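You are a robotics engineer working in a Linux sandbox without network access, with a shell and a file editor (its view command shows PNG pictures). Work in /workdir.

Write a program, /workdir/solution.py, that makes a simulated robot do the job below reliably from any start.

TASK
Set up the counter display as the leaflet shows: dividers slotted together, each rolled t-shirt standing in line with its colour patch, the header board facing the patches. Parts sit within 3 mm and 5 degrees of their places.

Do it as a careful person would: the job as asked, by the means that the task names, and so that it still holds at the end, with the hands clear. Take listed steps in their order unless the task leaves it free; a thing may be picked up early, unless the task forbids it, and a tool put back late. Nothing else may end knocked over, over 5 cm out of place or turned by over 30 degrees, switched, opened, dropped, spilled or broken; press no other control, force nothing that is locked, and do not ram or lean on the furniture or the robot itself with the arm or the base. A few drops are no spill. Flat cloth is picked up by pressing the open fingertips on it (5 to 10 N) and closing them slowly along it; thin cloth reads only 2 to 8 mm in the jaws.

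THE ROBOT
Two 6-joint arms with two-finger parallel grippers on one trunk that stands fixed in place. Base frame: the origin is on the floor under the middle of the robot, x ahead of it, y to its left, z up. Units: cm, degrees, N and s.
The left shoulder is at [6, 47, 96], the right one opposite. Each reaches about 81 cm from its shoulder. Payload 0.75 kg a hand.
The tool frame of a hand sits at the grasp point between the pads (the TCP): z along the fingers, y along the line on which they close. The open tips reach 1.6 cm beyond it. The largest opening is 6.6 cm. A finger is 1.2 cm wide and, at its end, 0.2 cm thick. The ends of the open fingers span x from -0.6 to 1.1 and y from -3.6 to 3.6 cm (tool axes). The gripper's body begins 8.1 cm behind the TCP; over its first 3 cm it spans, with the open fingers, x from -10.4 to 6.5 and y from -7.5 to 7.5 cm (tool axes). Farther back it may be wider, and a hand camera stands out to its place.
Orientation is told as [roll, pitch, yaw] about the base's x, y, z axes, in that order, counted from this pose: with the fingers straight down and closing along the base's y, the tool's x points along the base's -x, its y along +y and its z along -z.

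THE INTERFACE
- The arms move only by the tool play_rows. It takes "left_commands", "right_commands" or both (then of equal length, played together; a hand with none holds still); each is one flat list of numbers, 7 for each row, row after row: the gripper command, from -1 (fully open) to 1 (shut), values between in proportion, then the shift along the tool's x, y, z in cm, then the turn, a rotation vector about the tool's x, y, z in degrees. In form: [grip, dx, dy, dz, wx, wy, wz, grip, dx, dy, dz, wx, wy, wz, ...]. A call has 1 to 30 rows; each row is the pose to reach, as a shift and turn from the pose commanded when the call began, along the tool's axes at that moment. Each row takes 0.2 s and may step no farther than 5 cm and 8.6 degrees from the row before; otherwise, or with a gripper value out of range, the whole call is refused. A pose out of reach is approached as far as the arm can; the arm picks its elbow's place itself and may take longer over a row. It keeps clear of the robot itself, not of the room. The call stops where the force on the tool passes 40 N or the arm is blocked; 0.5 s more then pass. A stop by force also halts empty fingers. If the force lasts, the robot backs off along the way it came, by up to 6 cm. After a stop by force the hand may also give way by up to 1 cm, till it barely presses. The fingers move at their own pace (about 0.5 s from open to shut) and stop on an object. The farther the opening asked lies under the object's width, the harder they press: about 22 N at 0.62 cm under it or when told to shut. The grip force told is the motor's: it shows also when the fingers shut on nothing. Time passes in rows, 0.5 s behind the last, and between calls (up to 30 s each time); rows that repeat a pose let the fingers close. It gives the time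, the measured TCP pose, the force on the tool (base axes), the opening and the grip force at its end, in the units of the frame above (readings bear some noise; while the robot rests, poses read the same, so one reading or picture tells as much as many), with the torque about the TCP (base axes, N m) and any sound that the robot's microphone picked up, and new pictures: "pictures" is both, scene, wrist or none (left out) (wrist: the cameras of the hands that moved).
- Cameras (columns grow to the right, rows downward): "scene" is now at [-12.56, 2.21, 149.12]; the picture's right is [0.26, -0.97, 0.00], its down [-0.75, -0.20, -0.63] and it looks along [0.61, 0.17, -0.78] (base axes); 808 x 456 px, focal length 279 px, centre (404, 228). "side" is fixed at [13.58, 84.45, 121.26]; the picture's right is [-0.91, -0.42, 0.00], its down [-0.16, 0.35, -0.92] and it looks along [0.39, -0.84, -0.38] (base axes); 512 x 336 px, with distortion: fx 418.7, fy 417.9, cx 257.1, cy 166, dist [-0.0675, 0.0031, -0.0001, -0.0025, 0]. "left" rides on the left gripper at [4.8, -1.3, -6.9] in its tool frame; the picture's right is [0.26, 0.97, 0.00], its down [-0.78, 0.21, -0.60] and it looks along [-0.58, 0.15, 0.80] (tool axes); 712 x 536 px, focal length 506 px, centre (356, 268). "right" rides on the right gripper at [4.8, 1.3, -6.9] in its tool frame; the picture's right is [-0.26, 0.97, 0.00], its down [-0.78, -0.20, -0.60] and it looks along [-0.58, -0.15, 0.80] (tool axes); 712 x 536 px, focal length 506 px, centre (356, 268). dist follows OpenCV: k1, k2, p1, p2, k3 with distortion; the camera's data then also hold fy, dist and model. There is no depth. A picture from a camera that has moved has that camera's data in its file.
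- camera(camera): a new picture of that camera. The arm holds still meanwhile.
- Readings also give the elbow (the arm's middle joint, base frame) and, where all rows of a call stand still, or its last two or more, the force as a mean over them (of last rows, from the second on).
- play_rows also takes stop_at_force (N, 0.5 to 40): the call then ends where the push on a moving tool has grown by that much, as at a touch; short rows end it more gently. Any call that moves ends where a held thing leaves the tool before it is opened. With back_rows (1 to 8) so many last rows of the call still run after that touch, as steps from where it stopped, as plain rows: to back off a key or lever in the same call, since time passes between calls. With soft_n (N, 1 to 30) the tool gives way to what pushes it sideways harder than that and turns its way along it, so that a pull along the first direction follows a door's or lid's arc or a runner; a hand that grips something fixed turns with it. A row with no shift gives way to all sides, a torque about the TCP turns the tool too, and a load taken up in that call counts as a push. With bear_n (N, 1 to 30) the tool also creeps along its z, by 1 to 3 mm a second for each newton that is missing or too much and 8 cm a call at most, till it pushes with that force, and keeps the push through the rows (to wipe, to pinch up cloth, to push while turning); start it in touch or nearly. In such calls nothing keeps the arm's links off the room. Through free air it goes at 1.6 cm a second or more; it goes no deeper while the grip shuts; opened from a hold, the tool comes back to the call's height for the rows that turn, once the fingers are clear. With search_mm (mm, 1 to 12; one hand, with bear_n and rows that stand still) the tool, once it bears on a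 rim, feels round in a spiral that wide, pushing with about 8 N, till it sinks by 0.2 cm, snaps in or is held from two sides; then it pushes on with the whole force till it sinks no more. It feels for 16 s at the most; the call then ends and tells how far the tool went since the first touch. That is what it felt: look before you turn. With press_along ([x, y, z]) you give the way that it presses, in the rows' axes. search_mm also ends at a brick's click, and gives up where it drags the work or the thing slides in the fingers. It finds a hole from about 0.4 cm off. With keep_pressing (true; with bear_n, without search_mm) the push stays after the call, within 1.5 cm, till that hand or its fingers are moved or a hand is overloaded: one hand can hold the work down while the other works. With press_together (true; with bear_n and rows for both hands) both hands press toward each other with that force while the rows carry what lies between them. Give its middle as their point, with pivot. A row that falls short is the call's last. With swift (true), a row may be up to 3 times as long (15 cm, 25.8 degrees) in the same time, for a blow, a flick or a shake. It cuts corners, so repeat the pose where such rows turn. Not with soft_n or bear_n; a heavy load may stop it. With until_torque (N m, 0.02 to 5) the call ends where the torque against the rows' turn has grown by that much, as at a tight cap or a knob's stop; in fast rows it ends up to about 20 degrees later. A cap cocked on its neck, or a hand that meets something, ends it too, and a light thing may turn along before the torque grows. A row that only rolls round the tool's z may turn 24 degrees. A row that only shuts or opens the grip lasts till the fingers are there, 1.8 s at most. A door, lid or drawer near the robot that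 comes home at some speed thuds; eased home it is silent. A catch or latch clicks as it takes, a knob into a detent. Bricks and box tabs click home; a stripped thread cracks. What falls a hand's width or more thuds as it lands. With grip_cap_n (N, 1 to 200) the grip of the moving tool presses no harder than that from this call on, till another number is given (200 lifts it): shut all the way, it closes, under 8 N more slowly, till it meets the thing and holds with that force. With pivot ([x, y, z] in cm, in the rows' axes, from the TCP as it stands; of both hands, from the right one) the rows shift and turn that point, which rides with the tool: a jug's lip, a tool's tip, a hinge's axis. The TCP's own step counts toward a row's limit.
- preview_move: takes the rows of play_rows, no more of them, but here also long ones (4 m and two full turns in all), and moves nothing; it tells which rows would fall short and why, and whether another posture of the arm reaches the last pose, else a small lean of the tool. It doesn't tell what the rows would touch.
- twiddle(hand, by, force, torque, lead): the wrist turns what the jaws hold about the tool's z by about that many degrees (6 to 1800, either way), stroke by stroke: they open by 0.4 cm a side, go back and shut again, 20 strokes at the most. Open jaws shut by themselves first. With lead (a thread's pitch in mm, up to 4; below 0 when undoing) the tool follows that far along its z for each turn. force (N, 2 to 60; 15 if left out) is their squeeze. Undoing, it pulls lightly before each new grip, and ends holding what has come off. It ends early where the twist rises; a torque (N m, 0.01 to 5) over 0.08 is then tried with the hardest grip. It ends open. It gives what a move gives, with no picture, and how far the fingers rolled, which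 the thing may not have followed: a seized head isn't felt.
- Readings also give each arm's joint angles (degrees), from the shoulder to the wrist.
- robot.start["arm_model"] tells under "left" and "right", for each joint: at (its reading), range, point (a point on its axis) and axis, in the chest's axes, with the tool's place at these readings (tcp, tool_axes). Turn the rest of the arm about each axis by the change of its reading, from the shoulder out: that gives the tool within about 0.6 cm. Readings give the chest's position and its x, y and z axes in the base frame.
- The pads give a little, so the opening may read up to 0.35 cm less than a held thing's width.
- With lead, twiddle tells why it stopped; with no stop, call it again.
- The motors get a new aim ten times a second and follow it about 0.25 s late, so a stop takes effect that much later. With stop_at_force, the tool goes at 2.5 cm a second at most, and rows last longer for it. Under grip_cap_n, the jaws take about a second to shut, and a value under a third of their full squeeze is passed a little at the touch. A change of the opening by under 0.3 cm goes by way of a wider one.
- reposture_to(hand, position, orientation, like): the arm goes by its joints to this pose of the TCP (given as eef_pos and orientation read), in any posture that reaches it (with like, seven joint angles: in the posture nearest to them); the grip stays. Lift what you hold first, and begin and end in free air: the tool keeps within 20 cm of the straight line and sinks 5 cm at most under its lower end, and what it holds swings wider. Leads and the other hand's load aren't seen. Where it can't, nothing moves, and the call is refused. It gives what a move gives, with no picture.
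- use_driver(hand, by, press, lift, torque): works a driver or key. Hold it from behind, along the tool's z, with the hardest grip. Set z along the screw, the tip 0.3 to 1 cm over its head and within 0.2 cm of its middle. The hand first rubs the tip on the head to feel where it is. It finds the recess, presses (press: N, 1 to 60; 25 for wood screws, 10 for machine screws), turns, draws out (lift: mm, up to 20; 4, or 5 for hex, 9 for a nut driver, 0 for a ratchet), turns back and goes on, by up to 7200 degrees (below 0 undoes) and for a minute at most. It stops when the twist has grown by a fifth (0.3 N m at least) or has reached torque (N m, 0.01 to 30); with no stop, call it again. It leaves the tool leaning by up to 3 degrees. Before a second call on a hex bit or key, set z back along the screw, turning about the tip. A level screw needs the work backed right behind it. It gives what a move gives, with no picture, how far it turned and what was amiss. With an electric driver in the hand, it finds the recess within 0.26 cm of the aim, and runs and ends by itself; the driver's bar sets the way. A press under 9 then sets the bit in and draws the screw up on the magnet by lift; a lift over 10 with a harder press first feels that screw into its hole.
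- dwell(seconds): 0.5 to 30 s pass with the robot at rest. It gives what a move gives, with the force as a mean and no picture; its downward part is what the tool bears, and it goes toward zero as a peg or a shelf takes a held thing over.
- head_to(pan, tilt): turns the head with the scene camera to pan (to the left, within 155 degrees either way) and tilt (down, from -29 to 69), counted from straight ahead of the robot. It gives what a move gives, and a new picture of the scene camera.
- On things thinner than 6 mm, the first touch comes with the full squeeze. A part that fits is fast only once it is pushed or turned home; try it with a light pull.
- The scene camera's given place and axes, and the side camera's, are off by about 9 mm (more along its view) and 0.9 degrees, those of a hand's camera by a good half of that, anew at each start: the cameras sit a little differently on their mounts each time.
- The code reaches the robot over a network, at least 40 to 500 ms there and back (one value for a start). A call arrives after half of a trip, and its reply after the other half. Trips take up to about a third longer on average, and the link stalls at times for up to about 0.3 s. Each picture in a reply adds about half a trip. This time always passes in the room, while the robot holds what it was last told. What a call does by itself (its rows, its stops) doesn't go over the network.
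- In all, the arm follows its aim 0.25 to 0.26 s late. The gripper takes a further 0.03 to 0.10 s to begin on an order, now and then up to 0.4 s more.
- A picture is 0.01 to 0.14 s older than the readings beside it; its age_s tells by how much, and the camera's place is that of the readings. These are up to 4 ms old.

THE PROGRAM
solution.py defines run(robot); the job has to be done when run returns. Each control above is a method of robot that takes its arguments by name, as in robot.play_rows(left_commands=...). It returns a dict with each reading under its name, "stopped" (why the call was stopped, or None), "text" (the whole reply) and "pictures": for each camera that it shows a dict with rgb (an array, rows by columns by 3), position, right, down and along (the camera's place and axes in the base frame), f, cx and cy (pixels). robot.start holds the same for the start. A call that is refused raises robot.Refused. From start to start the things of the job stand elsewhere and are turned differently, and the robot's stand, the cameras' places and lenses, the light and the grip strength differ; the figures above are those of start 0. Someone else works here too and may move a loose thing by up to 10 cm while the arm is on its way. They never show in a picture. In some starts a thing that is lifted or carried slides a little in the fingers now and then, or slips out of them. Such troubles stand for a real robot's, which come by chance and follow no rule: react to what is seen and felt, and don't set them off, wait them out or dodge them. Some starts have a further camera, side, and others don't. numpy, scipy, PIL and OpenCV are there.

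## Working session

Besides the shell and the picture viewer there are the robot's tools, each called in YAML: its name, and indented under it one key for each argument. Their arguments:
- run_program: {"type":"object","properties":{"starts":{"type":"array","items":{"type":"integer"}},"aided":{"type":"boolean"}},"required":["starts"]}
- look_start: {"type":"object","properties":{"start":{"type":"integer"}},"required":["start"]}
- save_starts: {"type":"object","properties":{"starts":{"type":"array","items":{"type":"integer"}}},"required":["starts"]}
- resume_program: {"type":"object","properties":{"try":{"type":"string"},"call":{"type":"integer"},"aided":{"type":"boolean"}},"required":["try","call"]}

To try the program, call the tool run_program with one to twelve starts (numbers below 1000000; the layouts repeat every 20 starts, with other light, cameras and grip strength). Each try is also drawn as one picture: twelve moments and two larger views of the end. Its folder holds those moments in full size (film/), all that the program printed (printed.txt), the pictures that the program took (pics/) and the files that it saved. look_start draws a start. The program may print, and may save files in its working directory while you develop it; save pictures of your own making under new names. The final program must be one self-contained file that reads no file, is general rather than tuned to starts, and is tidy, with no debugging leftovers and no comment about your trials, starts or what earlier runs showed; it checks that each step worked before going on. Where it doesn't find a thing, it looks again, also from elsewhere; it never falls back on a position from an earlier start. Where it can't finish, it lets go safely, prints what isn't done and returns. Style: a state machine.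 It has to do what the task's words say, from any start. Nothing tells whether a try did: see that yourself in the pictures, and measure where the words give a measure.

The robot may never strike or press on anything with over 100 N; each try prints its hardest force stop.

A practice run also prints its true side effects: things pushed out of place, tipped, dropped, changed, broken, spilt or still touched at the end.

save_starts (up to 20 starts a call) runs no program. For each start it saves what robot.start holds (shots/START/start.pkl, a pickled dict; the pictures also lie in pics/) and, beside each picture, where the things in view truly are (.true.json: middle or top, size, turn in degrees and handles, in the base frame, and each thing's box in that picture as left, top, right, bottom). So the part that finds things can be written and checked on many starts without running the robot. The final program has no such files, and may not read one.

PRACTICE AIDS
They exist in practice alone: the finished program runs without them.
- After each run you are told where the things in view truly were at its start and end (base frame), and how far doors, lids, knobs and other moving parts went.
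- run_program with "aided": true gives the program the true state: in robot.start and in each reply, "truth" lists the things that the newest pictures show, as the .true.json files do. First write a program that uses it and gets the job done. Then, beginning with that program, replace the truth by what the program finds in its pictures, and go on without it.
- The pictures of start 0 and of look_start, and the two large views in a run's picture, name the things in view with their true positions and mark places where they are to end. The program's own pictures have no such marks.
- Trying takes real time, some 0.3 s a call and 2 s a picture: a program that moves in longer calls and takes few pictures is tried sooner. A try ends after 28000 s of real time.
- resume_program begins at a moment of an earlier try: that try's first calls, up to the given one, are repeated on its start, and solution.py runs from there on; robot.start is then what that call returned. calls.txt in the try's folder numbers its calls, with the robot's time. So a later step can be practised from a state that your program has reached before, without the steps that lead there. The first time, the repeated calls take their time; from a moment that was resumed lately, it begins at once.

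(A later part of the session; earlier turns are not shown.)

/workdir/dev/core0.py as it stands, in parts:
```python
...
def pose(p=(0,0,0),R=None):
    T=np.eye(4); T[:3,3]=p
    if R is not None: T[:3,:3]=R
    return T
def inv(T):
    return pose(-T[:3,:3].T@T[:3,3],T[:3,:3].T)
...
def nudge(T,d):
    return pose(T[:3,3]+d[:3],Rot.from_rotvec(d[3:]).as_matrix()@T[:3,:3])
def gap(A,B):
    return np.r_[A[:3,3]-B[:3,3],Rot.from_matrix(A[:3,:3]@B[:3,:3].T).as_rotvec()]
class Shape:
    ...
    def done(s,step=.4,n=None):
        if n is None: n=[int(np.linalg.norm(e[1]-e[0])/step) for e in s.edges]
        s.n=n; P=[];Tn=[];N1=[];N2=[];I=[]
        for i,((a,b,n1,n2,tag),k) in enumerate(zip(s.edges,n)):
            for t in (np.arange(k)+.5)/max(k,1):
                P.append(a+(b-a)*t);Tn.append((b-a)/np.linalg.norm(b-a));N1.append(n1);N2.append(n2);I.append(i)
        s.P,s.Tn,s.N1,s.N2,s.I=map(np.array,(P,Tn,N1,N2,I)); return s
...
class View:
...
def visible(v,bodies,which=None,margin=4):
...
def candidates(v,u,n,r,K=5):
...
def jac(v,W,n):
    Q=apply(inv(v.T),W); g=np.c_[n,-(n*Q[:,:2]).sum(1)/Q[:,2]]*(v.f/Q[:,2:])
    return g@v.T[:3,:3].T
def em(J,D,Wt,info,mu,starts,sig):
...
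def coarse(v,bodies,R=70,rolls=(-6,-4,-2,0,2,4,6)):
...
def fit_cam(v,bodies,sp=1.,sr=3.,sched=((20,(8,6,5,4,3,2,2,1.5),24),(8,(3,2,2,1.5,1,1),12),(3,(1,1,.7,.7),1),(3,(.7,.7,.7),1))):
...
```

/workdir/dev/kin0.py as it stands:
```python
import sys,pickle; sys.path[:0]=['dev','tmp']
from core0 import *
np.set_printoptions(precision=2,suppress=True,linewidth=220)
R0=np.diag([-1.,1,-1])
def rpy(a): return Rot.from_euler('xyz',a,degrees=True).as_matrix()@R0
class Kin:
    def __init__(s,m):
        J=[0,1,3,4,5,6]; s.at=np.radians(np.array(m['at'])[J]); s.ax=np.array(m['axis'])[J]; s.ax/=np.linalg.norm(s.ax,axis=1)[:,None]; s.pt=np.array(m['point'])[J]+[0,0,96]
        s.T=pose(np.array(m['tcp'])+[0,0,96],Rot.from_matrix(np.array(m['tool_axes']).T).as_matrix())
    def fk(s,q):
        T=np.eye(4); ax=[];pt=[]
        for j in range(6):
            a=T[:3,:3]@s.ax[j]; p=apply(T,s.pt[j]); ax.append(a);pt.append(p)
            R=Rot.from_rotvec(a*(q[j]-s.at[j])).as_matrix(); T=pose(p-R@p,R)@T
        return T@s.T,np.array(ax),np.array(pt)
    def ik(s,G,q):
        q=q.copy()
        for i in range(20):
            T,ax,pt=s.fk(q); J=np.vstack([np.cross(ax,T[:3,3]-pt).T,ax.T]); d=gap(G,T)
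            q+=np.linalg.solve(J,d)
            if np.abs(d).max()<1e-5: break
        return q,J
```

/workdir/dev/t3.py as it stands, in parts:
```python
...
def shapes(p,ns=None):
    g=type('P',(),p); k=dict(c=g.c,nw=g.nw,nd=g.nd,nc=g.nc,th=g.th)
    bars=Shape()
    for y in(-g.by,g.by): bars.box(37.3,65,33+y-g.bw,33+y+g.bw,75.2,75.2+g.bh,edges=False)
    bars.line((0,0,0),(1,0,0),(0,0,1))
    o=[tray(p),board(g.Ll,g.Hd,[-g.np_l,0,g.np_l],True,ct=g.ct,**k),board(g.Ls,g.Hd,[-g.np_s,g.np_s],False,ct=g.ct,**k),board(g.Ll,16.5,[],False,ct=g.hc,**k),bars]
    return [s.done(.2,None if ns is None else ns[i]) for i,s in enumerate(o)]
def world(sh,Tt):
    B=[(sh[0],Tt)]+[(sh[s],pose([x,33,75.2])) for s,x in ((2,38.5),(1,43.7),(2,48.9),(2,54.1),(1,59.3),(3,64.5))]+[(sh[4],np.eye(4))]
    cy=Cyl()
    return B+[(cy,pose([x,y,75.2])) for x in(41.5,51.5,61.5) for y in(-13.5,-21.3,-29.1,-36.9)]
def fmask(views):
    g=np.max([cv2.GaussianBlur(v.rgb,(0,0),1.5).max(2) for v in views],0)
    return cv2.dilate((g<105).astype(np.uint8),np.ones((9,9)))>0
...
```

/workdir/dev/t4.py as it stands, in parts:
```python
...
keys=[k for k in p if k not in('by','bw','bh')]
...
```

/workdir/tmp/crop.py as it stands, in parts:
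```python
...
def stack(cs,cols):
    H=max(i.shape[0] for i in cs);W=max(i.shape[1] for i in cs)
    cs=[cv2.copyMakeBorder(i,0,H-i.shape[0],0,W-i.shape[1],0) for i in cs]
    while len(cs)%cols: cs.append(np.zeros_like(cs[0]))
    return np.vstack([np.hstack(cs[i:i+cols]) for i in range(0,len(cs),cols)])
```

```bash
cd /workdir && cat dev/t1.py dev/t4.py dev/t5.py dev/t6.py tmp/mont.py tmp/crop.py; python -c "
import pickle
p=pickle.load(open('tmp/p.pkl','rb')); print(p)
st,log=pickle.load(open('runs/006_start6/log.pkl','rb'))
print(st.keys()); print(st['arm_model']['left']); print({k:(v if k!='rgb' else v.shape) for k,v in st['pictures']['left'].items()})
r=log[6][4]; print(r.keys()); print(r['text'])
"
```

```text
import sys,pickle,time; sys.path[:0]=['dev','tmp']
from core0 import *; from crop import *
L=pickle.load(open('runs/004_start2/log.pkl','rb'))
S=[];last=None
for e in L:
    if e[0]=='play': last=e[4]
    else: S.append((e[1],e[3]['pictures'][e[1]],last))
def rack():
    lo=board(21.6,5.6,[-5.2,0,5.2],True).done(); sh=board(15.5,5.6,[-2.6,2.6],False).done(); he=board(21.6,16.5,[],False,ct=.8).done()
    return [(s,pose([x,33,75.2])) for s,x in ((sh,38.5),(lo,43.7),(sh,48.9),(sh,54.1),(lo,59.3),(he,64.5))]
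if __name__=='__main__':
    B=rack(); ims=[]
    for i in range(12,22):
        v=View(S[i][1]); t=time.time(); c=coarse(v,B); q=fit_cam(v,B); d=gap(v.T,v.T0)
        print(i,round(c,2),np.round(q,2),np.round(d[:3],2),np.round(np.degrees(d[3:]),2),'cam',np.round(v.T0[:3,:3].T@d[:3],2),np.round(np.degrees(v.T0[:3,:3].T@d[3:]),2),round(time.time()-t,2))
        ims.append(draw(v,B,1))
    cv2.imwrite('tmp/m.png',stack([ims[k] for k in (1,4,5,7)],2))
import sys,pickle,time; sys.path[:0]=['dev','tmp']
from t3 import *
V=pickle.load(open('tmp/V.pkl','rb'))
p=dict(P0); p.update(hx=8.8,hy=11.65,H=6.2,pH=6.2,tf=.8,tb=.8,ts=.8,fl=.6,ch=.4,pt=.45,g1=-2.85,g2=2.45,pw=2.0,pz0=2.2,pz1=4.,lz0=1.5,lz1=4.8,tx=51.5,ty=3.35,yaw=0.)
if len(sys.argv)>1: p=pickle.load(open('tmp/p.pkl','rb'))
keys=[k for k in p if k not in('by','bw','bh')]
def W(p,ns=None):
    sh=shapes(p,ns); return sh,world(sh,pose([p['tx'],p['ty'],75.2],rz(p['yaw'])))
for it,(r,s) in enumerate([(12,5),(12,5),(12,4),(10,4),(10,3),(8,3),(8,2.5),(8,2),(6,2),(6,1.5),(5,1.5),(4,1.2),(4,1),(3,1),(3,.8),(3,.8),(3,.7),(3,.7)][int(sys.argv[1]) if len(sys.argv)>1 else 0:]):
    sh,B=W(p); ns=[x.n for x in sh]; dP=[]
    for k in keys:
        q=dict(p); q[k]+=1e-3; B2=W(q,ns)[1]
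        dP.append([(apply(B2[j][1],B2[j][0].P)-apply(B[j][1],B[j][0].P))/1e-3 for j in range(7)])
    dP=[np.stack([d[j] for d in dP],2) for j in range(7)]
    n=len(keys); A=np.eye(n)/.3**2; b=np.zeros(n); loc=[]; tot=[]; tags={}
    for i,v in V.items():
        k,idx,Wp,u,nn=visible(v,B); D,Wt=candidates(v,u,nn,r); g=jac(v,Wp,nn)
        Jc=-np.c_[g,np.cross(Wp-v.T[:3,3],g)]; Jp=np.zeros((len(k),n))
        for j in range(7): m=k==j; Jp[m]=np.einsum('ni,nik->nk',g[m],dP[j][idx[m]])
        pr=Wt*np.exp(-.5*(D/s)**2); L=pr.sum(1)+.15; w=pr.sum(1)/L/s**2; rr=(pr*D).sum(1)/L/s**2
        Hc=Jc.T@(w[:,None]*Jc)+np.eye(6); Hp=Jc.T@(w[:,None]*Jp); Hi=np.linalg.inv(Hc); bc=Jc.T@rr
        A+=Jp.T@(w[:,None]*Jp)-Hp.T@Hi@Hp; b+=Jp.T@rr-Hp.T@Hi@bc; loc.append((v,Hi,Hp,bc)); tot.append((w*s*s>.5).mean())
        for j,ww in zip(idx[k==0],(w*s*s)[k==0]): tags.setdefault(sh[0].edges[sh[0].I[j]][4],[]).append(ww>.5)
    x=np.linalg.solve(A,b)*1.3
    for k,d in zip(keys,x): p[k]+=d
    for v,Hi,Hp,bc in loc: v.T=nudge(v.T,Hi@(bc*1.3-Hp@x))
    print(it,np.mean(tot).round(3),end='; ')
print({k:round(float(v),3) for k,v in p.items()}); print({k:round(np.mean(v),2) for k,v in tags.items()}); print(np.round(tot,2))
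pickle.dump(p,open('tmp/p.pkl','wb')); pickle.dump(V,open('tmp/V.pkl','wb'))
sh,B=W(p)
cv2.imwrite("tmp/m.png",np.vstack([draw(V[3],B,2)[560:1040,300:1400],draw(V[8],B,2)[800:1072,150:1250],draw(V[7],B,2)[420:750,300:1400]]))
import sys,pickle,time; sys.path[:0]=['dev','tmp']
from t3 import *
np.set_printoptions(precision=2,suppress=True,linewidth=200)
V=pickle.load(open('tmp/V.pkl','rb'))
st=pickle.load(open('shots/2/start.pkl','rb'))
R0=np.diag([-1.,1,-1])
def fk(m,q):
    T=np.eye(4); ax=[];pt=[]
    for j in (0,1,3,4,5,6):
        a=T[:3,:3]@m['axis'][j]; p=apply(T,np.array(m['point'][j])+[0,0,96]); ax.append(a);pt.append(p)
        R=Rot.from_rotvec(a/np.linalg.norm(a)*np.radians(q[j]-m['at'][j])).as_matrix(); T=pose(p-R@p,R)@T
    return np.array(ax),np.array(pt),T@pose(np.array(m['tcp'])+[0,0,96],np.array(m['tool_axes']).T)
for h in ('left','right'):
    m=st['arm_model'][h]; rows=[];Y=[];I=[]
    for i,v in V.items():
        if S[i][0]!=h: continue
        r=S[i][2]; ax,pt,T=fk(m,r[h+'_joint angles'])
        Tr=pose(r[h+'_eef_pos'],Rot.from_euler('xyz',r[h+'_orientation'],degrees=True).as_matrix()@R0)
        c=v.T0[:3,3]; J=np.vstack([np.cross(ax,c-pt).T,ax.T]); d=gap(v.T,v.T0)
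        E=v.T@inv(v.T0)@Tr; dt=gap(E,Tr)
        print(i,'q',np.array(r[h+'_joint angles'])[[0,1,3,4,5,6]],'dq',np.degrees(np.linalg.solve(J,d)),'fk',gap(T,Tr)[:3],'tcp err',dt[:3], 'cam in tool',(inv(Tr)@v.T0)[:3,3])
import sys,pickle,time; sys.path[:0]=['dev','tmp']
from t3 import *
np.set_printoptions(precision=2,suppress=True,linewidth=200)
p=pickle.load(open('tmp/p.pkl','rb')); sh=shapes(p)
for s in range(20):
    st=pickle.load(open(f'shots/{s}/start.pkl','rb'))
    v=View(st['pictures']['left']); B=world(sh,pose([51.5,4,75.2]))
    v.mask=cv2.dilate(cv2.erode((v.im.max(2)<45).astype(np.uint8),np.ones((9,9))),np.ones((15,15)))>0
    Br=B[1:8]; coarse(v,Br); q=fit_cam(v,Br); Tc=v.T.copy(); best=None
    for yaw in(-8,-4,0,4,8):
        v.T=Tc.copy(); Bt=[(sh[0],pose([51.5,4,75.2],rz(yaw)))]; c=coarse(v,Bt,R=90,rolls=(-2,0,2)); q2=fit_cam(v,Bt,sp=2,sr=5)
        T=Tc@inv(v.T)@Bt[0][1]
        if best is None or q2[0]>best[0][0]: best=(q2,T)
    T=best[1]; d=gap(Tc,v.T0)
    print(s,np.round(q,2),np.round(best[0],2),'tray',T[:3,3],Rot.from_matrix(T[:3,:3]).as_euler('xyz',degrees=True),'camerr',d[:3],np.degrees(d[3:]))
import sys,cv2,numpy as np,os
# mont.py out cols scale rot files...
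out=sys.argv[1]; cols=int(sys.argv[2]); sc=float(sys.argv[3]); rot=int(sys.argv[4])
ims=[]
for f in sys.argv[5:]:
    im=cv2.imread(f)
    if rot: im=cv2.rotate(im,cv2.ROTATE_180)
    im=cv2.resize(im,None,fx=sc,fy=sc,interpolation=cv2.INTER_AREA if sc<1 else cv2.INTER_CUBIC)
    cv2.putText(im,os.path.basename(f)[:-4],(5,16),0,.55,(0,0,255),2)
    ims.append(im)
H=max(i.shape[0] for i in ims);W=max(i.shape[1] for i in ims)
ims=[cv2.copyMakeBorder(i,0,H-i.shape[0],0,W-i.shape[1],0) for i in ims]
while len(ims)%cols: ims.append(np.zeros_like(ims[0]))
cv2.imwrite(out,np.vstack([np.hstack(ims[i:i+cols]) for i in range(0,len(ims),cols)]))
import sys,cv2,numpy as np
def crop(f,x0,y0,x1,y1,s,rot=True,grid=10):
    im=cv2.imread(f) if isinstance(f,str) else f
    if rot: im=cv2.rotate(im,cv2.ROTATE_180)
    c=cv2.resize(im[y0:y1,x0:x1],None,fx=s,fy=s,interpolation=cv2.INTER_CUBIC)
    if grid:
        for x in range(-(-x0//grid)*grid,x1,grid):
            X=int((x-x0+.5)*s); cv2.line(c,(X,0),(X,5),(0,0,255),1)
            if x%(2*grid)==0: cv2.putText(c,str(x),(X-10,16),0,.35,(0,0,255),1)
        for y in range(-(-y0//grid)*grid,y1,grid):
            Y=int((y-y0+.5)*s); cv2.line(c,(0,Y),(5,Y),(0,0,255),1)
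            if y%(2*grid)==0: cv2.putText(c,str(y),(6,Y+4),0,.35,(0,0,255),1)
    return c
def stack(cs,cols):
    H=max(i.shape[0] for i in cs);W=max(i.shape[1] for i in cs)
    cs=[cv2.copyMakeBorder(i,0,H-i.shape[0],0,W-i.shape[1],0) for i in cs]
    while len(cs)%cols: cs.append(np.zeros_like(cs[0]))
    return np.vstack([np.hstack(cs[i:i+cols]) for i in range(0,len(cs),cols)])
{'hx': np.float64(8.675647671949626), 'hy': np.float64(11.356776140977026), 'H': np.float64(6.154544289892677), 'tf': np.float64(0.6762963322050717), 'tb': np.float64(0.6831061195026535), 'ts': np.float64(0.47614966289043625), 'fl': np.float64(0.6055918329266141), 'pt': np.float64(0.43303087154116027), 'g1': np.float64(-2.8449966454318694), 'g2': np.float64(2.464820131083316), 'gw': np.float64(0.36759823290242516), 'gb': np.float64(0.36914598851262564), 'pc': np.float64(0.3005623475706713), 'ch': np.float64(0.22389143382286655), 'pH': np.float64(6.1439156502667736), 'pw': np.float64(2.0020071535415145), 'pz0': np.float64(2.4041862548742556), 'pz1': np.float64(4.176021274666466), 'pp': np.float64(5.314009060549632), 'lw': np.float64(10.632735735601738), 'lz0': np.float64(1.780465439557902), 'lz1': np.float64(4.815342556979038), 'np_l': np.float64(5.300200563950078), 'np_s': np.float64(2.646394408022046), 'nw': np.float64(0.3807565510215109), 'nd': np.float64(2.870385941010718), 'nc': np.float64(0.3211470342007592), 'c': np.float64(0.3788639765662088), 'ct': np.float64(0.2276720715477115), 'hc': np.float64(0.6675994227953984), 'th': np.float64(0.3175073214955162), 'Ll': np.float64(21.541588918375826), 'Ls': np.float64(15.498484492080246), 'Hd': np.float64(5.570718443489073), 'by': 6.2, 'bw': 0.6, 'bh': 1.2, 'tx': np.float64(51.48757214000232), 'ty': np.float64(3.9929451630100825), 'yaw': np.float64(0.005837284635352725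)}
dict_keys(['stopped', 'text', 'time_s', 'left_eef_pos', 'left_orientation', 'left_contact_force', 'left_torque', 'left_width', 'left_grip_force', 'left_joint angles', 'left_elbow', 'right_eef_pos', 'right_orientation', 'right_contact_force', 'right_torque', 'right_width', 'right_grip_force', 'right_joint angles', 'right_elbow', 'chest position', 'chest axes', 'head pan, tilt', 'pictures', 'arm_model'])
{'at': [52.66, 20.47, 0.0, 70.21, 0.03, 90.63, 52.38], 'range': [[-175.0, 175.0], [-104.0, 70.0], [0.0, 0.0], [2.0, 178.0], [-175.0, 175.0], [-105.0, 126.0], [-175.0, 175.0]], 'point': [[6.0, 47.0, -4.8], [6.0, 47.0, 0.0], [6.0, 47.0, 0.0], [15.75, 34.22, 26.02], [27.88, 18.33, 25.79], [33.94, 10.38, 25.67], [33.79, 10.56, 15.2]], 'axis': [[0.0, 0.0, -1.0], [0.795, 0.6066, 0.0], [0.0, 0.0, 0.0], [0.795, 0.6066, 0.0], [-0.6065, 0.795, 0.0118], [0.795, 0.6066, -0.0004], [0.0142, -0.0179, 0.9997]], 'slides': [False, False, False, False, False, False, False], 'tcp': [33.67, 10.73, 5.7], 'tool_axes': [[-0.9999, 0.004, 0.0135], [0.0042, 0.9998, 0.0179], [-0.0134, 0.0179, -0.9998]]}
{'position': array([ 29.  ,   9.39, 108.71]), 'right': array([-0.2522,  0.9674,  0.0215]), 'down': array([0.7837, 0.1912, 0.591 ]), 'along': array([ 0.5676,  0.1659, -0.8064]), 'f': 505.5, 'cx': 356.0, 'cy': 268.0, 'age_s': 0.049, 'rgb': (536, 712, 3)}
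dict_keys(['stopped', 'text', 'time_s', 'left_eef_pos', 'left_orientation', 'left_contact_force', 'left_mean force', 'left_torque', 'left_width', 'left_grip_force', 'left_joint angles', 'left_elbow', 'right_eef_pos', 'right_orientation', 'right_contact_force', 'right_mean force', 'right_torque', 'right_width', 'right_grip_force', 'right_joint angles', 'right_elbow', "left joints allow a turn about the tool's z of", 'chest position', 'chest axes', 'head pan, tilt', 'pictures'])
time_s: 25.4
left_eef_pos: [42.52, 38.02, 100.57]
left_orientation: [-3.3, -7.8, -63.4]
left_contact_force: [-2.5, -0.5, -0.8]
left_mean force: [-2.01, 0.33, -0.59]
left_torque: [0.01, 0.02, 0.01]
left_width: 6.56
left_grip_force: 0.1
left_joint angles: [9.4, 2.6, 0.0, 97.7, 8.4, 77.9, -55.9]
left_elbow: [13.21, 45.8, 125.69]
right_eef_pos: [29.96, -33.03, 102.42]
right_orientation: [0.3, 1.3, 44.8]
right_contact_force: [1.5, 1.2, 0.5]
right_mean force: [0.6, 0.64, -0.21]
right_torque: [0.01, 0.02, -0.02]
right_width: 6.6
right_grip_force: 0.1
right_joint angles: [30.3, -14.1, 0.0, 112.0, 0.0, 83.4, -14.6]
right_elbow: [4.69, -47.8, 126.5]
left joints allow a turn about the tool's z of: [110.0, -230.0]
chest position: [0.0, 0.0, 95.98]
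chest axes: [[1.0, 0.0, 0.0], [0.0, 1.0, 0.0], [0.0, 0.0, 1.0]]
head pan, tilt: [4.2, 41.8]
```

View /workdir/start0/pics/000_scene.png

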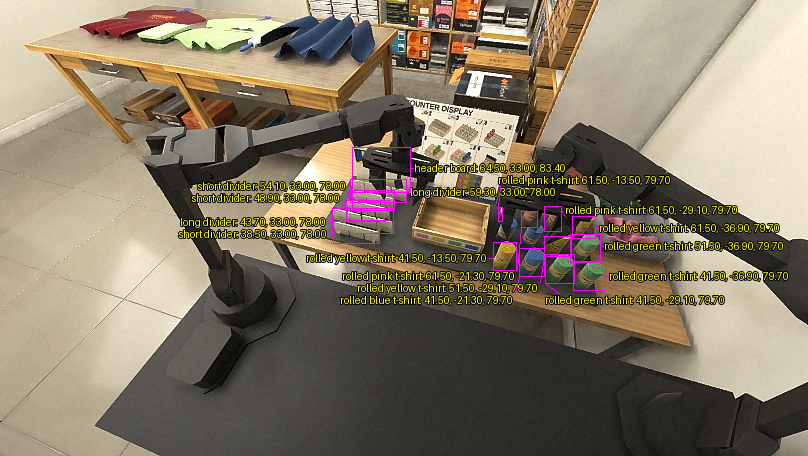

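```bash
cd /workdir && cat > dev/t9.py <<'EOF'
import sys,pickle,time; sys.path[:0]=['dev','tmp']
from t3 import *
from kin0 import *
p=pickle.load(open('tmp/p.pkl','rb')); sh=[s.done(.4) for s in shapes(p)]
B=world(sh,pose([51.5,4,75.2]))
out=[]
for s in (6,7,8,16):
    st,log=pickle.load(open(f'runs/006_start{s}/log.pkl','rb'))
    for h in('left','right'):
        L=[e for e in log if e[0]==h and e[2] is not None and e[4].get('pictures')]
        V=[View(e[4]['pictures'][h]) for e in L]; m=fmask(V)
        for e,v in zip(L,V):
            v.mask=m
            try: c=coarse(v,B,R=90); q=fit_cam(v,B)
            except Exception as x: print('fail',x); continue
            r=e[4]; T=pose(r[h+'_eef_pos'],rpy(r[h+'_orientation']))
            k,idx,W,u,n=visible(v,B); D,Wt=candidates(v,u,n,3); g=jac(v,W,n); J=-np.c_[g,np.cross(W-v.T[:3,3],g)]
            x,H,w,er=em(J,D,Wt,np.eye(6)*1e-3,np.zeros(6),np.zeros((1,6)),(.7,))
            out.append(dict(s=s,h=h,T=T,cam0=v.T0,cam=v.T,H=H,q=np.radians(np.array(r[h+'_joint angles'])[[0,1,3,4,5,6]]),qc=e[2],sg=e[3],fit=q,model=st['arm_model'][h],f=v.f))
        print(s,h,np.round([o['fit'][0] for o in out if o['s']==s and o['h']==h],2))
pickle.dump(out,open('tmp/cams.pkl','wb'))
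EOF
time python dev/t9.py
python - <<'EOF'
import pickle,cv2,sys,numpy as np
sys.path[:0]=['tmp']
from crop import *
st,log=pickle.load(open('runs/006_start6/log.pkl','rb'))
ims=[e[4]['pictures'][e[0]]['rgb'][::-1,::-1,::-1] for e in log if e[2] is None]
print([e[4][e[0]+'_width'] for e in log if e[2] is None])
cv2.imwrite('tmp/m.png',stack([np.ascontiguousarray(ims[i]) for i in (0,1,2,3)],2))
EOF
```

```text
6 left [0.95 0.87 0.95 0.93 0.94 0.95 0.96 0.93 0.98 0.94 0.97 0.95 0.95 0.99 0.95 0.88 0.95 0.96 0.95 0.98 0.94 0.98]
6 right [0.94 0.94 0.94 0.98 0.96 0.95 0.93 0.94 0.96 0.97 0.94 0.96 0.94 0.97 0.98 0.94 0.89 0.97 0.95 0.94 0.92 0.95]
7 left [0.93 0.98 0.94 0.93 0.87 0.93 0.93 0.98 0.92 0.98 0.95 0.86 0.93 0.97 0.95 0.95 0.94 0.95 0.96 0.94 0.97 0.91]
7 right [0.97 0.92 0.92 0.93 0.95 0.95 0.98 0.95 0.91 0.9  0.96 0.95 0.97 0.92 0.93 0.96 0.94 0.94 0.94 0.91 0.95 0.96]
8 left [0.93 0.93 0.95 0.93 0.95 0.94 0.85 0.95 0.95 0.97 0.96 0.93 0.94 0.93 0.95 0.96 0.93 0.93 0.91 0.95 0.98 0.94]
8 right [0.96 0.97 0.96 0.97 0.95 0.98 0.95 0.96 0.97 0.95 0.96 0.97 0.98 0.97 0.96 0.97 0.97 0.96 0.96 0.96 0.97 0.97]
16 left [0.58 0.92 0.84 0.74 0.91 0.55 0.52 0.91 0.92 0.51 0.72 0.97 0.97 0.85 0.9  0.59 0.93 0.9  0.9  0.91 0.92 0.93]
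16 right [0.95 0.97 0.98 0.96 0.96 0.9  0.94 0.93 0.97 0.97 0.92 0.92 0.95 0.98 0.94 0.94 0.97 0.98 0.92 0.98 0.96 0.99]
[6.6, 4.5, 2.3, 0.0, 6.56, 6.6, 4.5, 2.3, 0.0, 6.6]
real	1m49.217s
user	1m48.315s
sys	0m1.011s
```

View /workdir/tmp/m.png

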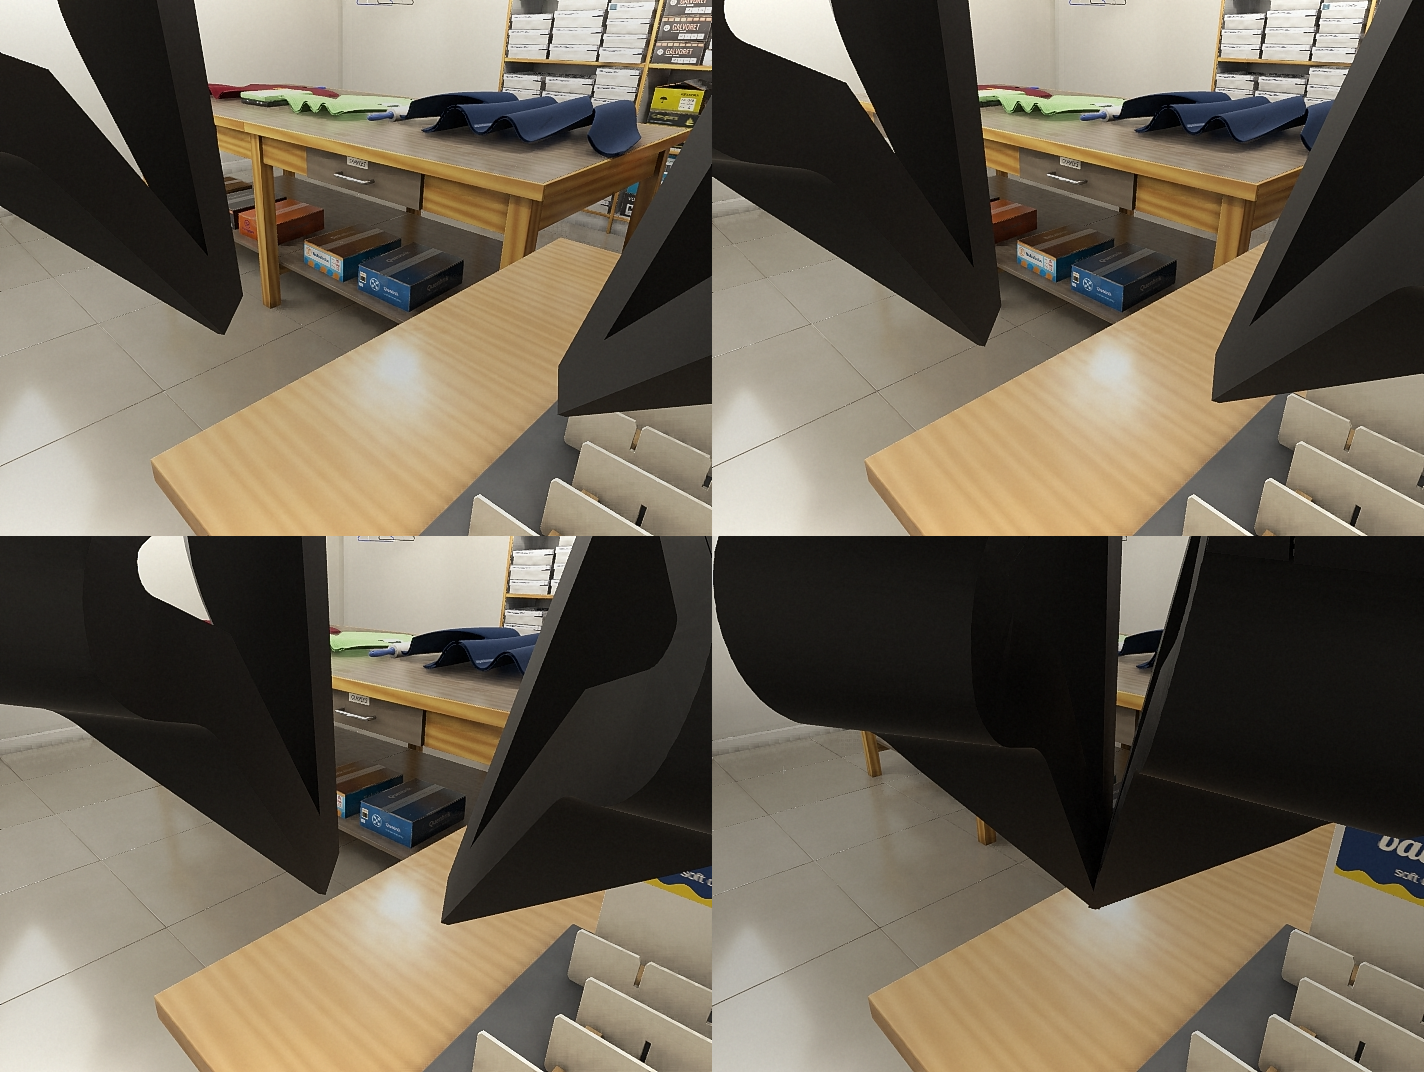

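```bash
cd /workdir && cat > dev/t10.py <<'EOF'
from kin0 import *
O=[o for o in pickle.load(open('tmp/cams.pkl','rb')) if o['fit'][0]>.8]
def tq(T,ax,pt):
    pts=[pt[2],pt[4],T[:3,3]-12*T[:3,2],T[:3,3]-12*T[:3,2]-T[:3,0]]
    first=[2,4,6,6]
    F=np.array([[np.cross(p-pt[j],[0,0,-1])@ax[j] if j<f else 0 for p,f in zip(pts,first)] for j in range(6)])
    F[:,3]-=F[:,2]
    return F
CO=np.array([[0,0,0,0],[-.0098,-.0002,-.0207,.0203],[0,-.0133,-.0038,-.0459],[0,0,-.0682,-.0256],[0,0,-.0457,-.0273],[0,0,0,0]])
for o in O:
    K=Kin(o['model']); q,_=K.ik(o['T'],o['q']); T,ax,pt=K.fk(q); o['qq']=q
    o['g']=(tq(T,ax,pt)*CO).sum(1); o['M']=inv(o['T'])@o['cam0']; o['K']=K
from scipy.optimize import least_squares
def pred(o,x,use):
    dq=x[:6].copy(); 
    if 'sag' in use: dq+=x[12:18]*o['g']
    if 'bl' in use: dq+=x[18:24]*o['sg']
    if 'gs' in use: dq+=x[24:30]*np.tanh(o['g']/.05)
    if 'sc' in use: dq+=x[30:36]*(o['qq']-[.4,.2,1.5,0,1.3,0])
    if 'sin' in use: dq+=x[36:42]*np.sin(o['qq'])+x[42:48]*np.cos(o['qq'])
    T=o['K'].fk(o['qq']+np.radians(dq))[0]
    if 'base' in use: T=pose([6,47 if o['h']=='left' else -47,96])@nudge(np.eye(4),np.r_[x[48:51],np.radians(x[51:54])])@pose([-6,-47 if o['h']=='left' else 47,-96])@T
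    return T@o['M']@nudge(np.eye(4),np.r_[x[6:9],np.radians(x[9:12])])
SIG=np.r_[[3]*6,[.4]*3,[.5]*3,[3]*6,[1]*6,[1]*6,[2]*6,[1]*12,[.5]*3,[.5]*3]
def res(x,G,use):
    return np.concatenate([gap(o['cam'],pred(o,x,use))/np.r_[[.05]*3,[np.radians(.1)]*3] for o in G]+[x/SIG])
if __name__=='__main__':
  for use in ([],['sag'],['sag','bl'],['sag','bl','gs'],['sag','bl','gs','sc'],['sag','bl','gs','base']):
    print(use)
    for key in sorted({(o['s'],o['h']) for o in O}):
        G=[o for o in O if (o['s'],o['h'])==key]
        x=np.zeros(54)
        for it in range(2):
            r=res(x,G,use); J=np.array([(res(x+1e-4*e,G,use)-r)/1e-4 for e in np.eye(54)]).T; x=x-np.linalg.lstsq(J,r,rcond=None)[0]
        E=np.array([gap(o['cam'],pred(o,x,use)) for o in G])
        print(key,'rms cm',E[:,:3].std(0).round(2),'deg',np.degrees(E[:,3:]).std(0).round(2),'off',x[:6].round(1),'mnt',x[6:12].round(2),*[(n,x[i:i+6].round(2)) for n,i in(('sag',12),('bl',18),('gs',24),('sc',30),('base',48)) if n in use[-1:] or (n in use and len(use)==3)])
EOF
time python dev/t10.py
```

```text
[]
(6, 'left') rms cm [0.11 0.22 0.21] deg [0.16 0.1  0.06] off [ 0.8  1.8 -2.1 -3.5  4.1 -3.9] mnt [ 0.75  0.58 -0.41  0.01  0.4   0.22]
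(6, 'right') rms cm [0.05 0.05 0.04] deg [0.07 0.06 0.02] off [-1.6 -0.3  0.1  3.4  0.6  2. ] mnt [ 0.49 -0.23 -0.11 -0.21  0.26  0.17]
(7, 'left') rms cm [0.05 0.06 0.04] deg [0.06 0.11 0.05] off [ 0.9 -0.6  0.9 -1.4 -2.3  4. ] mnt [ 0.05  0.32 -0.84  0.38  0.3   0.11]
(7, 'right') rms cm [0.03 0.09 0.08] deg [0.04 0.06 0.04] off [-0.2  0.7 -0.7 -0.7  1.5 -2.8] mnt [ 0.02  0.33  0.04  0.23  0.   -0.13]
(8, 'left') rms cm [0.07 0.05 0.05] deg [0.11 0.05 0.04] off [-1.6 -0.2  0.4  4.2 -0.2 -3.1] mnt [ 0.12 -0.33  0.85 -0.35  0.05  0.18]
(8, 'right') rms cm [0.07 0.18 0.16] deg [0.12 0.11 0.07] off [ 0.6 -1.5  2.   1.3 -4.9  2.7] mnt [ 0.04 -0.25 -0.67  0.17 -0.14 -0.06]
(16, 'left') rms cm [0.09 0.1  0.09] deg [0.11 0.23 0.07] off [ 0.4 -1.   1.   0.1 -2.1 -0.5] mnt [-0.13  0.19 -2.19  0.42 -0.06 -0.  ]
(16, 'right') rms cm [0.07 0.07 0.05] deg [0.08 0.08 0.03] off [ 1.5 -0.2  0.3 -3.1 -1.1  2.3] mnt [ 0.67 -0.11  0.06  0.04 -0.25 -0.21]
['sag']
(6, 'left') rms cm [0.14 0.22 0.1 ] deg [0.18 0.19 0.06] off [ 0.8  2.8 -1.1 -3.5  4.  -3.8] mnt [ 0.76  0.61 -0.49 -0.01  0.38  0.25] ('sag', array([-0.  ,  0.86,  1.74,  0.82,  1.13,  0.  ]))
(6, 'right') rms cm [0.04 0.05 0.03] deg [0.08 0.06 0.02] off [-1.6  0.  -0.7  3.5  0.6  1.9] mnt [ 0.49 -0.21 -0.13 -0.26  0.24  0.16] ('sag', array([ 0.  ,  0.23, -1.67, -0.07, -0.15, -0.  ]))
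(7, 'left') rms cm [0.05 0.06 0.03] deg [0.08 0.08 0.04] off [ 0.9 -0.9  0.7 -1.4 -2.3  4. ] mnt [ 0.05  0.32 -0.83  0.36  0.29  0.1 ] ('sag', array([-0.  , -0.36, -0.38, -0.44,  0.52, -0.  ]))
(7, 'right') rms cm [0.03 0.08 0.06] deg [0.07 0.06 0.04] off [-0.2  1.  -0.4 -0.7  1.5 -2.8] mnt [ 0.01  0.32  0.01  0.25 -0.01 -0.12] ('sag', array([-0.  ,  0.3 ,  0.59,  0.55, -0.27, -0.  ]))
(8, 'left') rms cm [0.08 0.05 0.03] deg [0.08 0.06 0.04] off [-1.6 -0.4 -0.3  4.1 -0.2 -3.1] mnt [ 0.12 -0.33  0.84 -0.32  0.04  0.17] ('sag', array([ 0.  , -0.15, -1.27,  0.51,  0.23, -0.  ]))
(8, 'right') rms cm [0.06 0.18 0.1 ] deg [0.17 0.13 0.04] off [ 0.6 -2.5  2.5  1.3 -4.7  2.7] mnt [ 0.05 -0.31 -0.53  0.16 -0.09 -0.  ] ('sag', array([ 0.  , -0.78,  0.95, -1.17,  0.09, -0.  ]))
(16, 'left') rms cm [0.09 0.1  0.07] deg [0.13 0.2  0.06] off [ 0.4 -1.6  2.   0.  -2.  -0.5] mnt [-0.13  0.14 -2.11  0.46 -0.07 -0.03] ('sag', array([ 0.  , -0.53,  2.02, -1.47, -0.09,  0.  ]))
(16, 'right') rms cm [0.06 0.07 0.03] deg [0.1  0.06 0.03] off [ 1.5 -0.6  0.5 -3.2 -1.   2.3] mnt [ 0.67 -0.14  0.14  0.06 -0.24 -0.2 ] ('sag', array([ 0.  , -0.31,  0.37, -0.47, -0.3 ,  0.  ]))
['sag', 'bl']
(6, 'left') rms cm [0.14 0.21 0.1 ] deg [0.17 0.19 0.08] off [ 0.8  2.7 -1.5 -3.5  3.9 -3.9] mnt [ 0.75  0.63 -0.51 -0.01  0.37  0.26] ('bl', array([-0.04, -0.04, -0.01,  0.01,  0.01,  0.03]))
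(6, 'right') rms cm [0.04 0.05 0.03] deg [0.08 0.06 0.02] off [-1.6  0.  -0.7  3.5  0.6  1.9] mnt [ 0.49 -0.21 -0.13 -0.26  0.24  0.16] ('bl', array([ 0.01, -0.01, -0.01, -0.02, -0.01, -0.  ]))
(7, 'left') rms cm [0.05 0.06 0.03] deg [0.08 0.07 0.03] off [ 0.9 -1.   0.8 -1.4 -2.3  4.1] mnt [ 0.05  0.32 -0.83  0.36  0.29  0.09] ('bl', array([ 0.01, -0.  , -0.02,  0.02,  0.04,  0.01]))
(7, 'right') rms cm [0.03 0.08 0.06] deg [0.08 0.06 0.03] off [-0.2  1.  -0.5 -0.7  1.5 -2.8] mnt [ 0.    0.33  0.01  0.25 -0.01 -0.12] ('bl', array([ 0.  , -0.  ,  0.01,  0.01,  0.01, -0.01]))
(8, 'left') rms cm [0.07 0.05 0.03] deg [0.08 0.06 0.04] off [-1.6 -0.4 -0.3  4.1 -0.2 -3.1] mnt [ 0.12 -0.32  0.83 -0.32  0.04  0.17] ('bl', array([-0.02, -0.  , -0.01,  0.02,  0.02,  0.01]))
(8, 'right') rms cm [0.06 0.18 0.1 ] deg [0.18 0.13 0.04] off [ 0.6 -2.5  2.5  1.2 -4.7  2.7] mnt [ 0.06 -0.31 -0.52  0.16 -0.09  0.  ] ('bl', array([ 0.02,  0.01,  0.02, -0.02, -0.04,  0.  ]))
(16, 'left') rms cm [0.08 0.1  0.07] deg [0.13 0.2  0.05] off [ 0.4 -1.6  2.   0.1 -2.  -0.5] mnt [-0.12  0.12 -2.11  0.46 -0.07 -0.02] ('bl', array([-0.04,  0.02, -0.01,  0.01,  0.02, -0.  ]))
(16, 'right') rms cm [0.06 0.07 0.03] deg [0.09 0.07 0.03] off [ 1.5 -0.5  0.2 -3.2 -1.   2.3] mnt [ 0.67 -0.15  0.14  0.07 -0.23 -0.2 ] ('bl', array([-0.02, -0.03, -0.  ,  0.01, -0.01, -0.02]))
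['sag', 'bl', 'gs']
(6, 'left') rms cm [0.14 0.21 0.1 ] deg [0.18 0.19 0.08] off [ 0.8  2.5 -1.4 -3.5  3.9 -3.9] mnt [ 0.75  0.63 -0.51 -0.02  0.38  0.26] ('sag', array([ 0.  ,  0.85,  0.81,  0.27,  0.26, -0.  ])) ('bl', array([-0.04, -0.04, -0.02,  0.01,  0.01,  0.03])) ('gs', array([ 0.  , -0.27,  0.16,  0.04,  0.09, -0.  ]))
(6, 'right') rms cm [0.04 0.05 0.03] deg [0.07 0.06 0.02] off [-1.6  0.  -0.6  3.5  0.6  1.9] mnt [ 0.49 -0.2  -0.13 -0.26  0.23  0.16] ('sag', array([ 0.  ,  0.23, -1.65,  0.35, -0.53, -0.  ])) ('bl', array([ 0.01, -0.01, -0.01, -0.01, -0.01, -0.  ])) ('gs', array([ 0.  , -0.  ,  0.07, -0.06,  0.03,  0.  ]))
(7, 'left') rms cm [0.05 0.06 0.03] deg [0.08 0.07 0.03] off [ 0.9 -0.9  0.7 -1.4 -2.3  4.1] mnt [ 0.05  0.32 -0.83  0.36  0.29  0.09] ('sag', array([ 0.  , -0.39, -0.16, -0.53,  1.4 , -0.  ])) ('bl', array([ 0.01, -0.  , -0.02,  0.02,  0.04,  0.01])) ('gs', array([-0.  ,  0.1 , -0.08,  0.02, -0.08,  0.  ]))
(7, 'right') rms cm [0.04 0.08 0.06] deg [0.07 0.06 0.03] off [-0.2  0.9 -0.5 -0.7  1.5 -2.8] mnt [ 0.    0.33  0.    0.25 -0.01 -0.12] ('sag', array([ 0.  ,  0.32,  0.21,  0.53, -1.67, -0.  ])) ('bl', array([ 0.  , -0.  ,  0.01,  0.01,  0.01, -0.01])) ('gs', array([-0.  , -0.1 ,  0.06,  0.  ,  0.12, -0.  ]))
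(8, 'left') rms cm [0.07 0.05 0.03] deg [0.08 0.06 0.04] off [-1.6 -0.4 -0.3  4.2 -0.2 -3.1] mnt [ 0.12 -0.32  0.84 -0.32  0.04  0.17] ('sag', array([-0.  , -0.15, -1.39,  0.43, -0.4 ,  0.  ])) ('bl', array([-0.02, -0.  , -0.01,  0.02,  0.02,  0.01])) ('gs', array([-0.  ,  0.04,  0.03,  0.02,  0.06, -0.  ]))
(8, 'right') rms cm [0.06 0.18 0.1 ] deg [0.18 0.13 0.04] off [ 0.6 -2.3  2.3  1.2 -4.7  2.7] mnt [ 0.06 -0.31 -0.52  0.16 -0.09  0.01] ('sag', array([-0.  , -0.77,  1.05, -0.38,  1.29,  0.  ])) ('bl', array([ 0.02,  0.01,  0.02, -0.02, -0.03, -0.  ])) ('gs', array([-0.  ,  0.25, -0.26, -0.11, -0.1 ,  0.  ]))
(16, 'left') rms cm [0.08 0.1  0.07] deg [0.13 0.2  0.05] off [ 0.4 -1.4  1.8  0.1 -2.  -0.5] mnt [-0.12  0.12 -2.11  0.46 -0.06 -0.01] ('sag', array([-0.  , -0.54,  2.02, -0.42, -0.72,  0.  ])) ('bl', array([-0.05,  0.02, -0.01, -0.01,  0.02, -0.01])) ('gs', array([-0.  ,  0.16, -0.2 , -0.11,  0.06, -0.  ]))
(16, 'right') rms cm [0.06 0.07 0.03] deg [0.09 0.06 0.03] off [ 1.5 -0.5  0.1 -3.2 -1.   2.3] mnt [ 0.67 -0.15  0.14  0.08 -0.23 -0.2 ] ('sag', array([-0.  , -0.27, -0.26,  1.06,  0.82,  0.  ])) ('bl', array([-0.02, -0.02,  0.  ,  0.01, -0.02, -0.02])) ('gs', array([-0.  ,  0.06, -0.01, -0.12, -0.09,  0.  ]))
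['sag', 'bl', 'gs', 'sc']
(6, 'left') rms cm [0.07 0.12 0.09] deg [0.17 0.22 0.2 ] off [ 1.   1.9 -2.3 -3.5  3.7 -3.8] mnt [ 0.74  0.57 -0.7  -0.06  0.33  0.27] ('sc', array([-1.09, -0.27,  0.71,  0.05,  1.09, -0.19]))
(6, 'right') rms cm [0.03 0.05 0.03] deg [0.07 0.06 0.02] off [-1.6  1.  -0.4  3.5  0.5  1.9] mnt [ 0.5  -0.2  -0.15 -0.27  0.24  0.16] ('sc', array([-0.02,  0.87, -0.09,  0.35,  0.12,  0.02]))
(7, 'left') rms cm [0.06 0.05 0.03] deg [0.08 0.07 0.03] off [ 0.9 -0.9  0.5 -1.4 -2.2  4.1] mnt [ 0.04  0.32 -0.77  0.36  0.29  0.1 ] ('sc', array([ 0.2 ,  0.25,  0.22, -0.3 ,  0.08,  0.06]))
(7, 'right') rms cm [0.03 0.06 0.05] deg [0.08 0.06 0.07] off [-0.   0.3 -1.  -0.7  1.4 -2.7] mnt [-0.03  0.34 -0.08  0.27 -0.   -0.11] ('sc', array([-0.39, -0.53,  0.27,  0.09,  0.35, -0.04]))
(8, 'left') rms cm [0.05 0.04 0.04] deg [0.07 0.07 0.06] off [-1.6  0.   0.5  4.1 -0.2 -3. ] mnt [ 0.13 -0.3   0.9  -0.33  0.02  0.17] ('sc', array([ 0.25,  0.23, -0.31,  0.37, -0.12,  0.09]))
(8, 'right') rms cm [0.08 0.14 0.09] deg [0.17 0.14 0.07] off [ 0.3 -1.1  2.4  1.3 -4.6  2.6] mnt [ 0.13 -0.31 -0.39  0.17 -0.11 -0.04] ('sc', array([ 0.6 ,  0.99, -0.6 , -0.4 , -0.95,  0.14]))
(16, 'left') rms cm [0.08 0.1  0.07] deg [0.12 0.19 0.06] off [ 0.3 -1.5  1.1  0.1 -1.9 -0.5] mnt [-0.12  0.15 -2.02  0.47  0.01  0.01] ('sc', array([ 0.43,  0.21,  0.01, -0.42, -0.66,  0.1 ]))
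(16, 'right') rms cm [0.06 0.07 0.04] deg [0.09 0.06 0.03] off [ 1.5 -0.1 -0.4 -3.1 -0.9  2.3] mnt [ 0.66 -0.16  0.16  0.06 -0.24 -0.21] ('sc', array([ 0.02,  0.42,  0.09,  0.25, -0.16, -0.02]))
['sag', 'bl', 'gs', 'base']
(6, 'left') rms cm [0.03 0.03 0.02] deg [0.04 0.04 0.07] off [ 1.1 -0.4 -0.4 -3.4  4.3 -3.4] mnt [ 0.63  0.29 -0.57 -0.25  0.38  0.3 ] ('base', array([ 1.11, -0.27, -0.34,  0.49,  0.66, -0.03]))
(6, 'right') rms cm [0.02 0.02 0.02] deg [0.03 0.03 0.02] off [-1.2 -0.4  0.1  3.3  0.6  2.3] mnt [ 0.57 -0.3  -0.14 -0.35  0.18  0.11] ('base', array([ 0.27, -0.18, -0.  ,  0.12,  0.21, -0.03]))
(7, 'left') rms cm [0.02 0.03 0.02] deg [0.03 0.02 0.03] off [ 0.4 -0.4  0.3 -1.5 -2.1  3.5] mnt [ 0.17  0.45 -0.86  0.33  0.26  0.04] ('base', array([-0.47, -0.28, -0.09,  0.15,  0.18, -0.01]))
(7, 'right') rms cm [0.02 0.02 0.02] deg [0.03 0.03 0.03] off [ 0.1  0.  -0.  -0.5  1.5 -2.5] mnt [ 0.02  0.16  0.01  0.21 -0.01 -0.1 ] ('base', array([ 0.53,  0.07, -0.06, -0.09, -0.07,  0.  ]))
(8, 'left') rms cm [0.02 0.02 0.02] deg [0.03 0.04 0.03] off [-1.4  0.1  0.2  4.3 -0.2 -2.9] mnt [ 0.03 -0.18  0.81 -0.16  0.06  0.14] ('base', array([-0.01,  0.31, -0.18, -0.08, -0.38,  0.04]))
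(8, 'right') rms cm [0.02 0.02 0.01] deg [0.04 0.04 0.04] off [-0.3 -0.2  0.3  1.3 -4.7  1.7] mnt [-0.03  0.12 -0.49  0.29 -0.07  0.02] ('base', array([-1.4 , -0.05,  0.06, -0.02,  0.06, -0.01]))
(16, 'left') rms cm [0.08 0.08 0.05] deg [0.1  0.21 0.04] off [ 0.2 -1.1  0.9 -0.1 -1.8 -0.7] mnt [-0.06  0.23 -2.15  0.36 -0.02  0.01] ('base', array([-0.44, -0.07, -0.08, -0.02,  0.42, -0.  ]))
(16, 'right') rms cm [0.02 0.02 0.02] deg [0.03 0.03 0.02] off [ 1.  -0.  -0.3 -3.  -1.   1.8] mnt [ 0.57  0.    0.02  0.1  -0.19 -0.18] ('base', array([-0.4 ,  0.23, -0.14, -0.23, -0.09,  0.03]))
real	0m25.858s
user	0m25.946s
sys	0m0.056s
```

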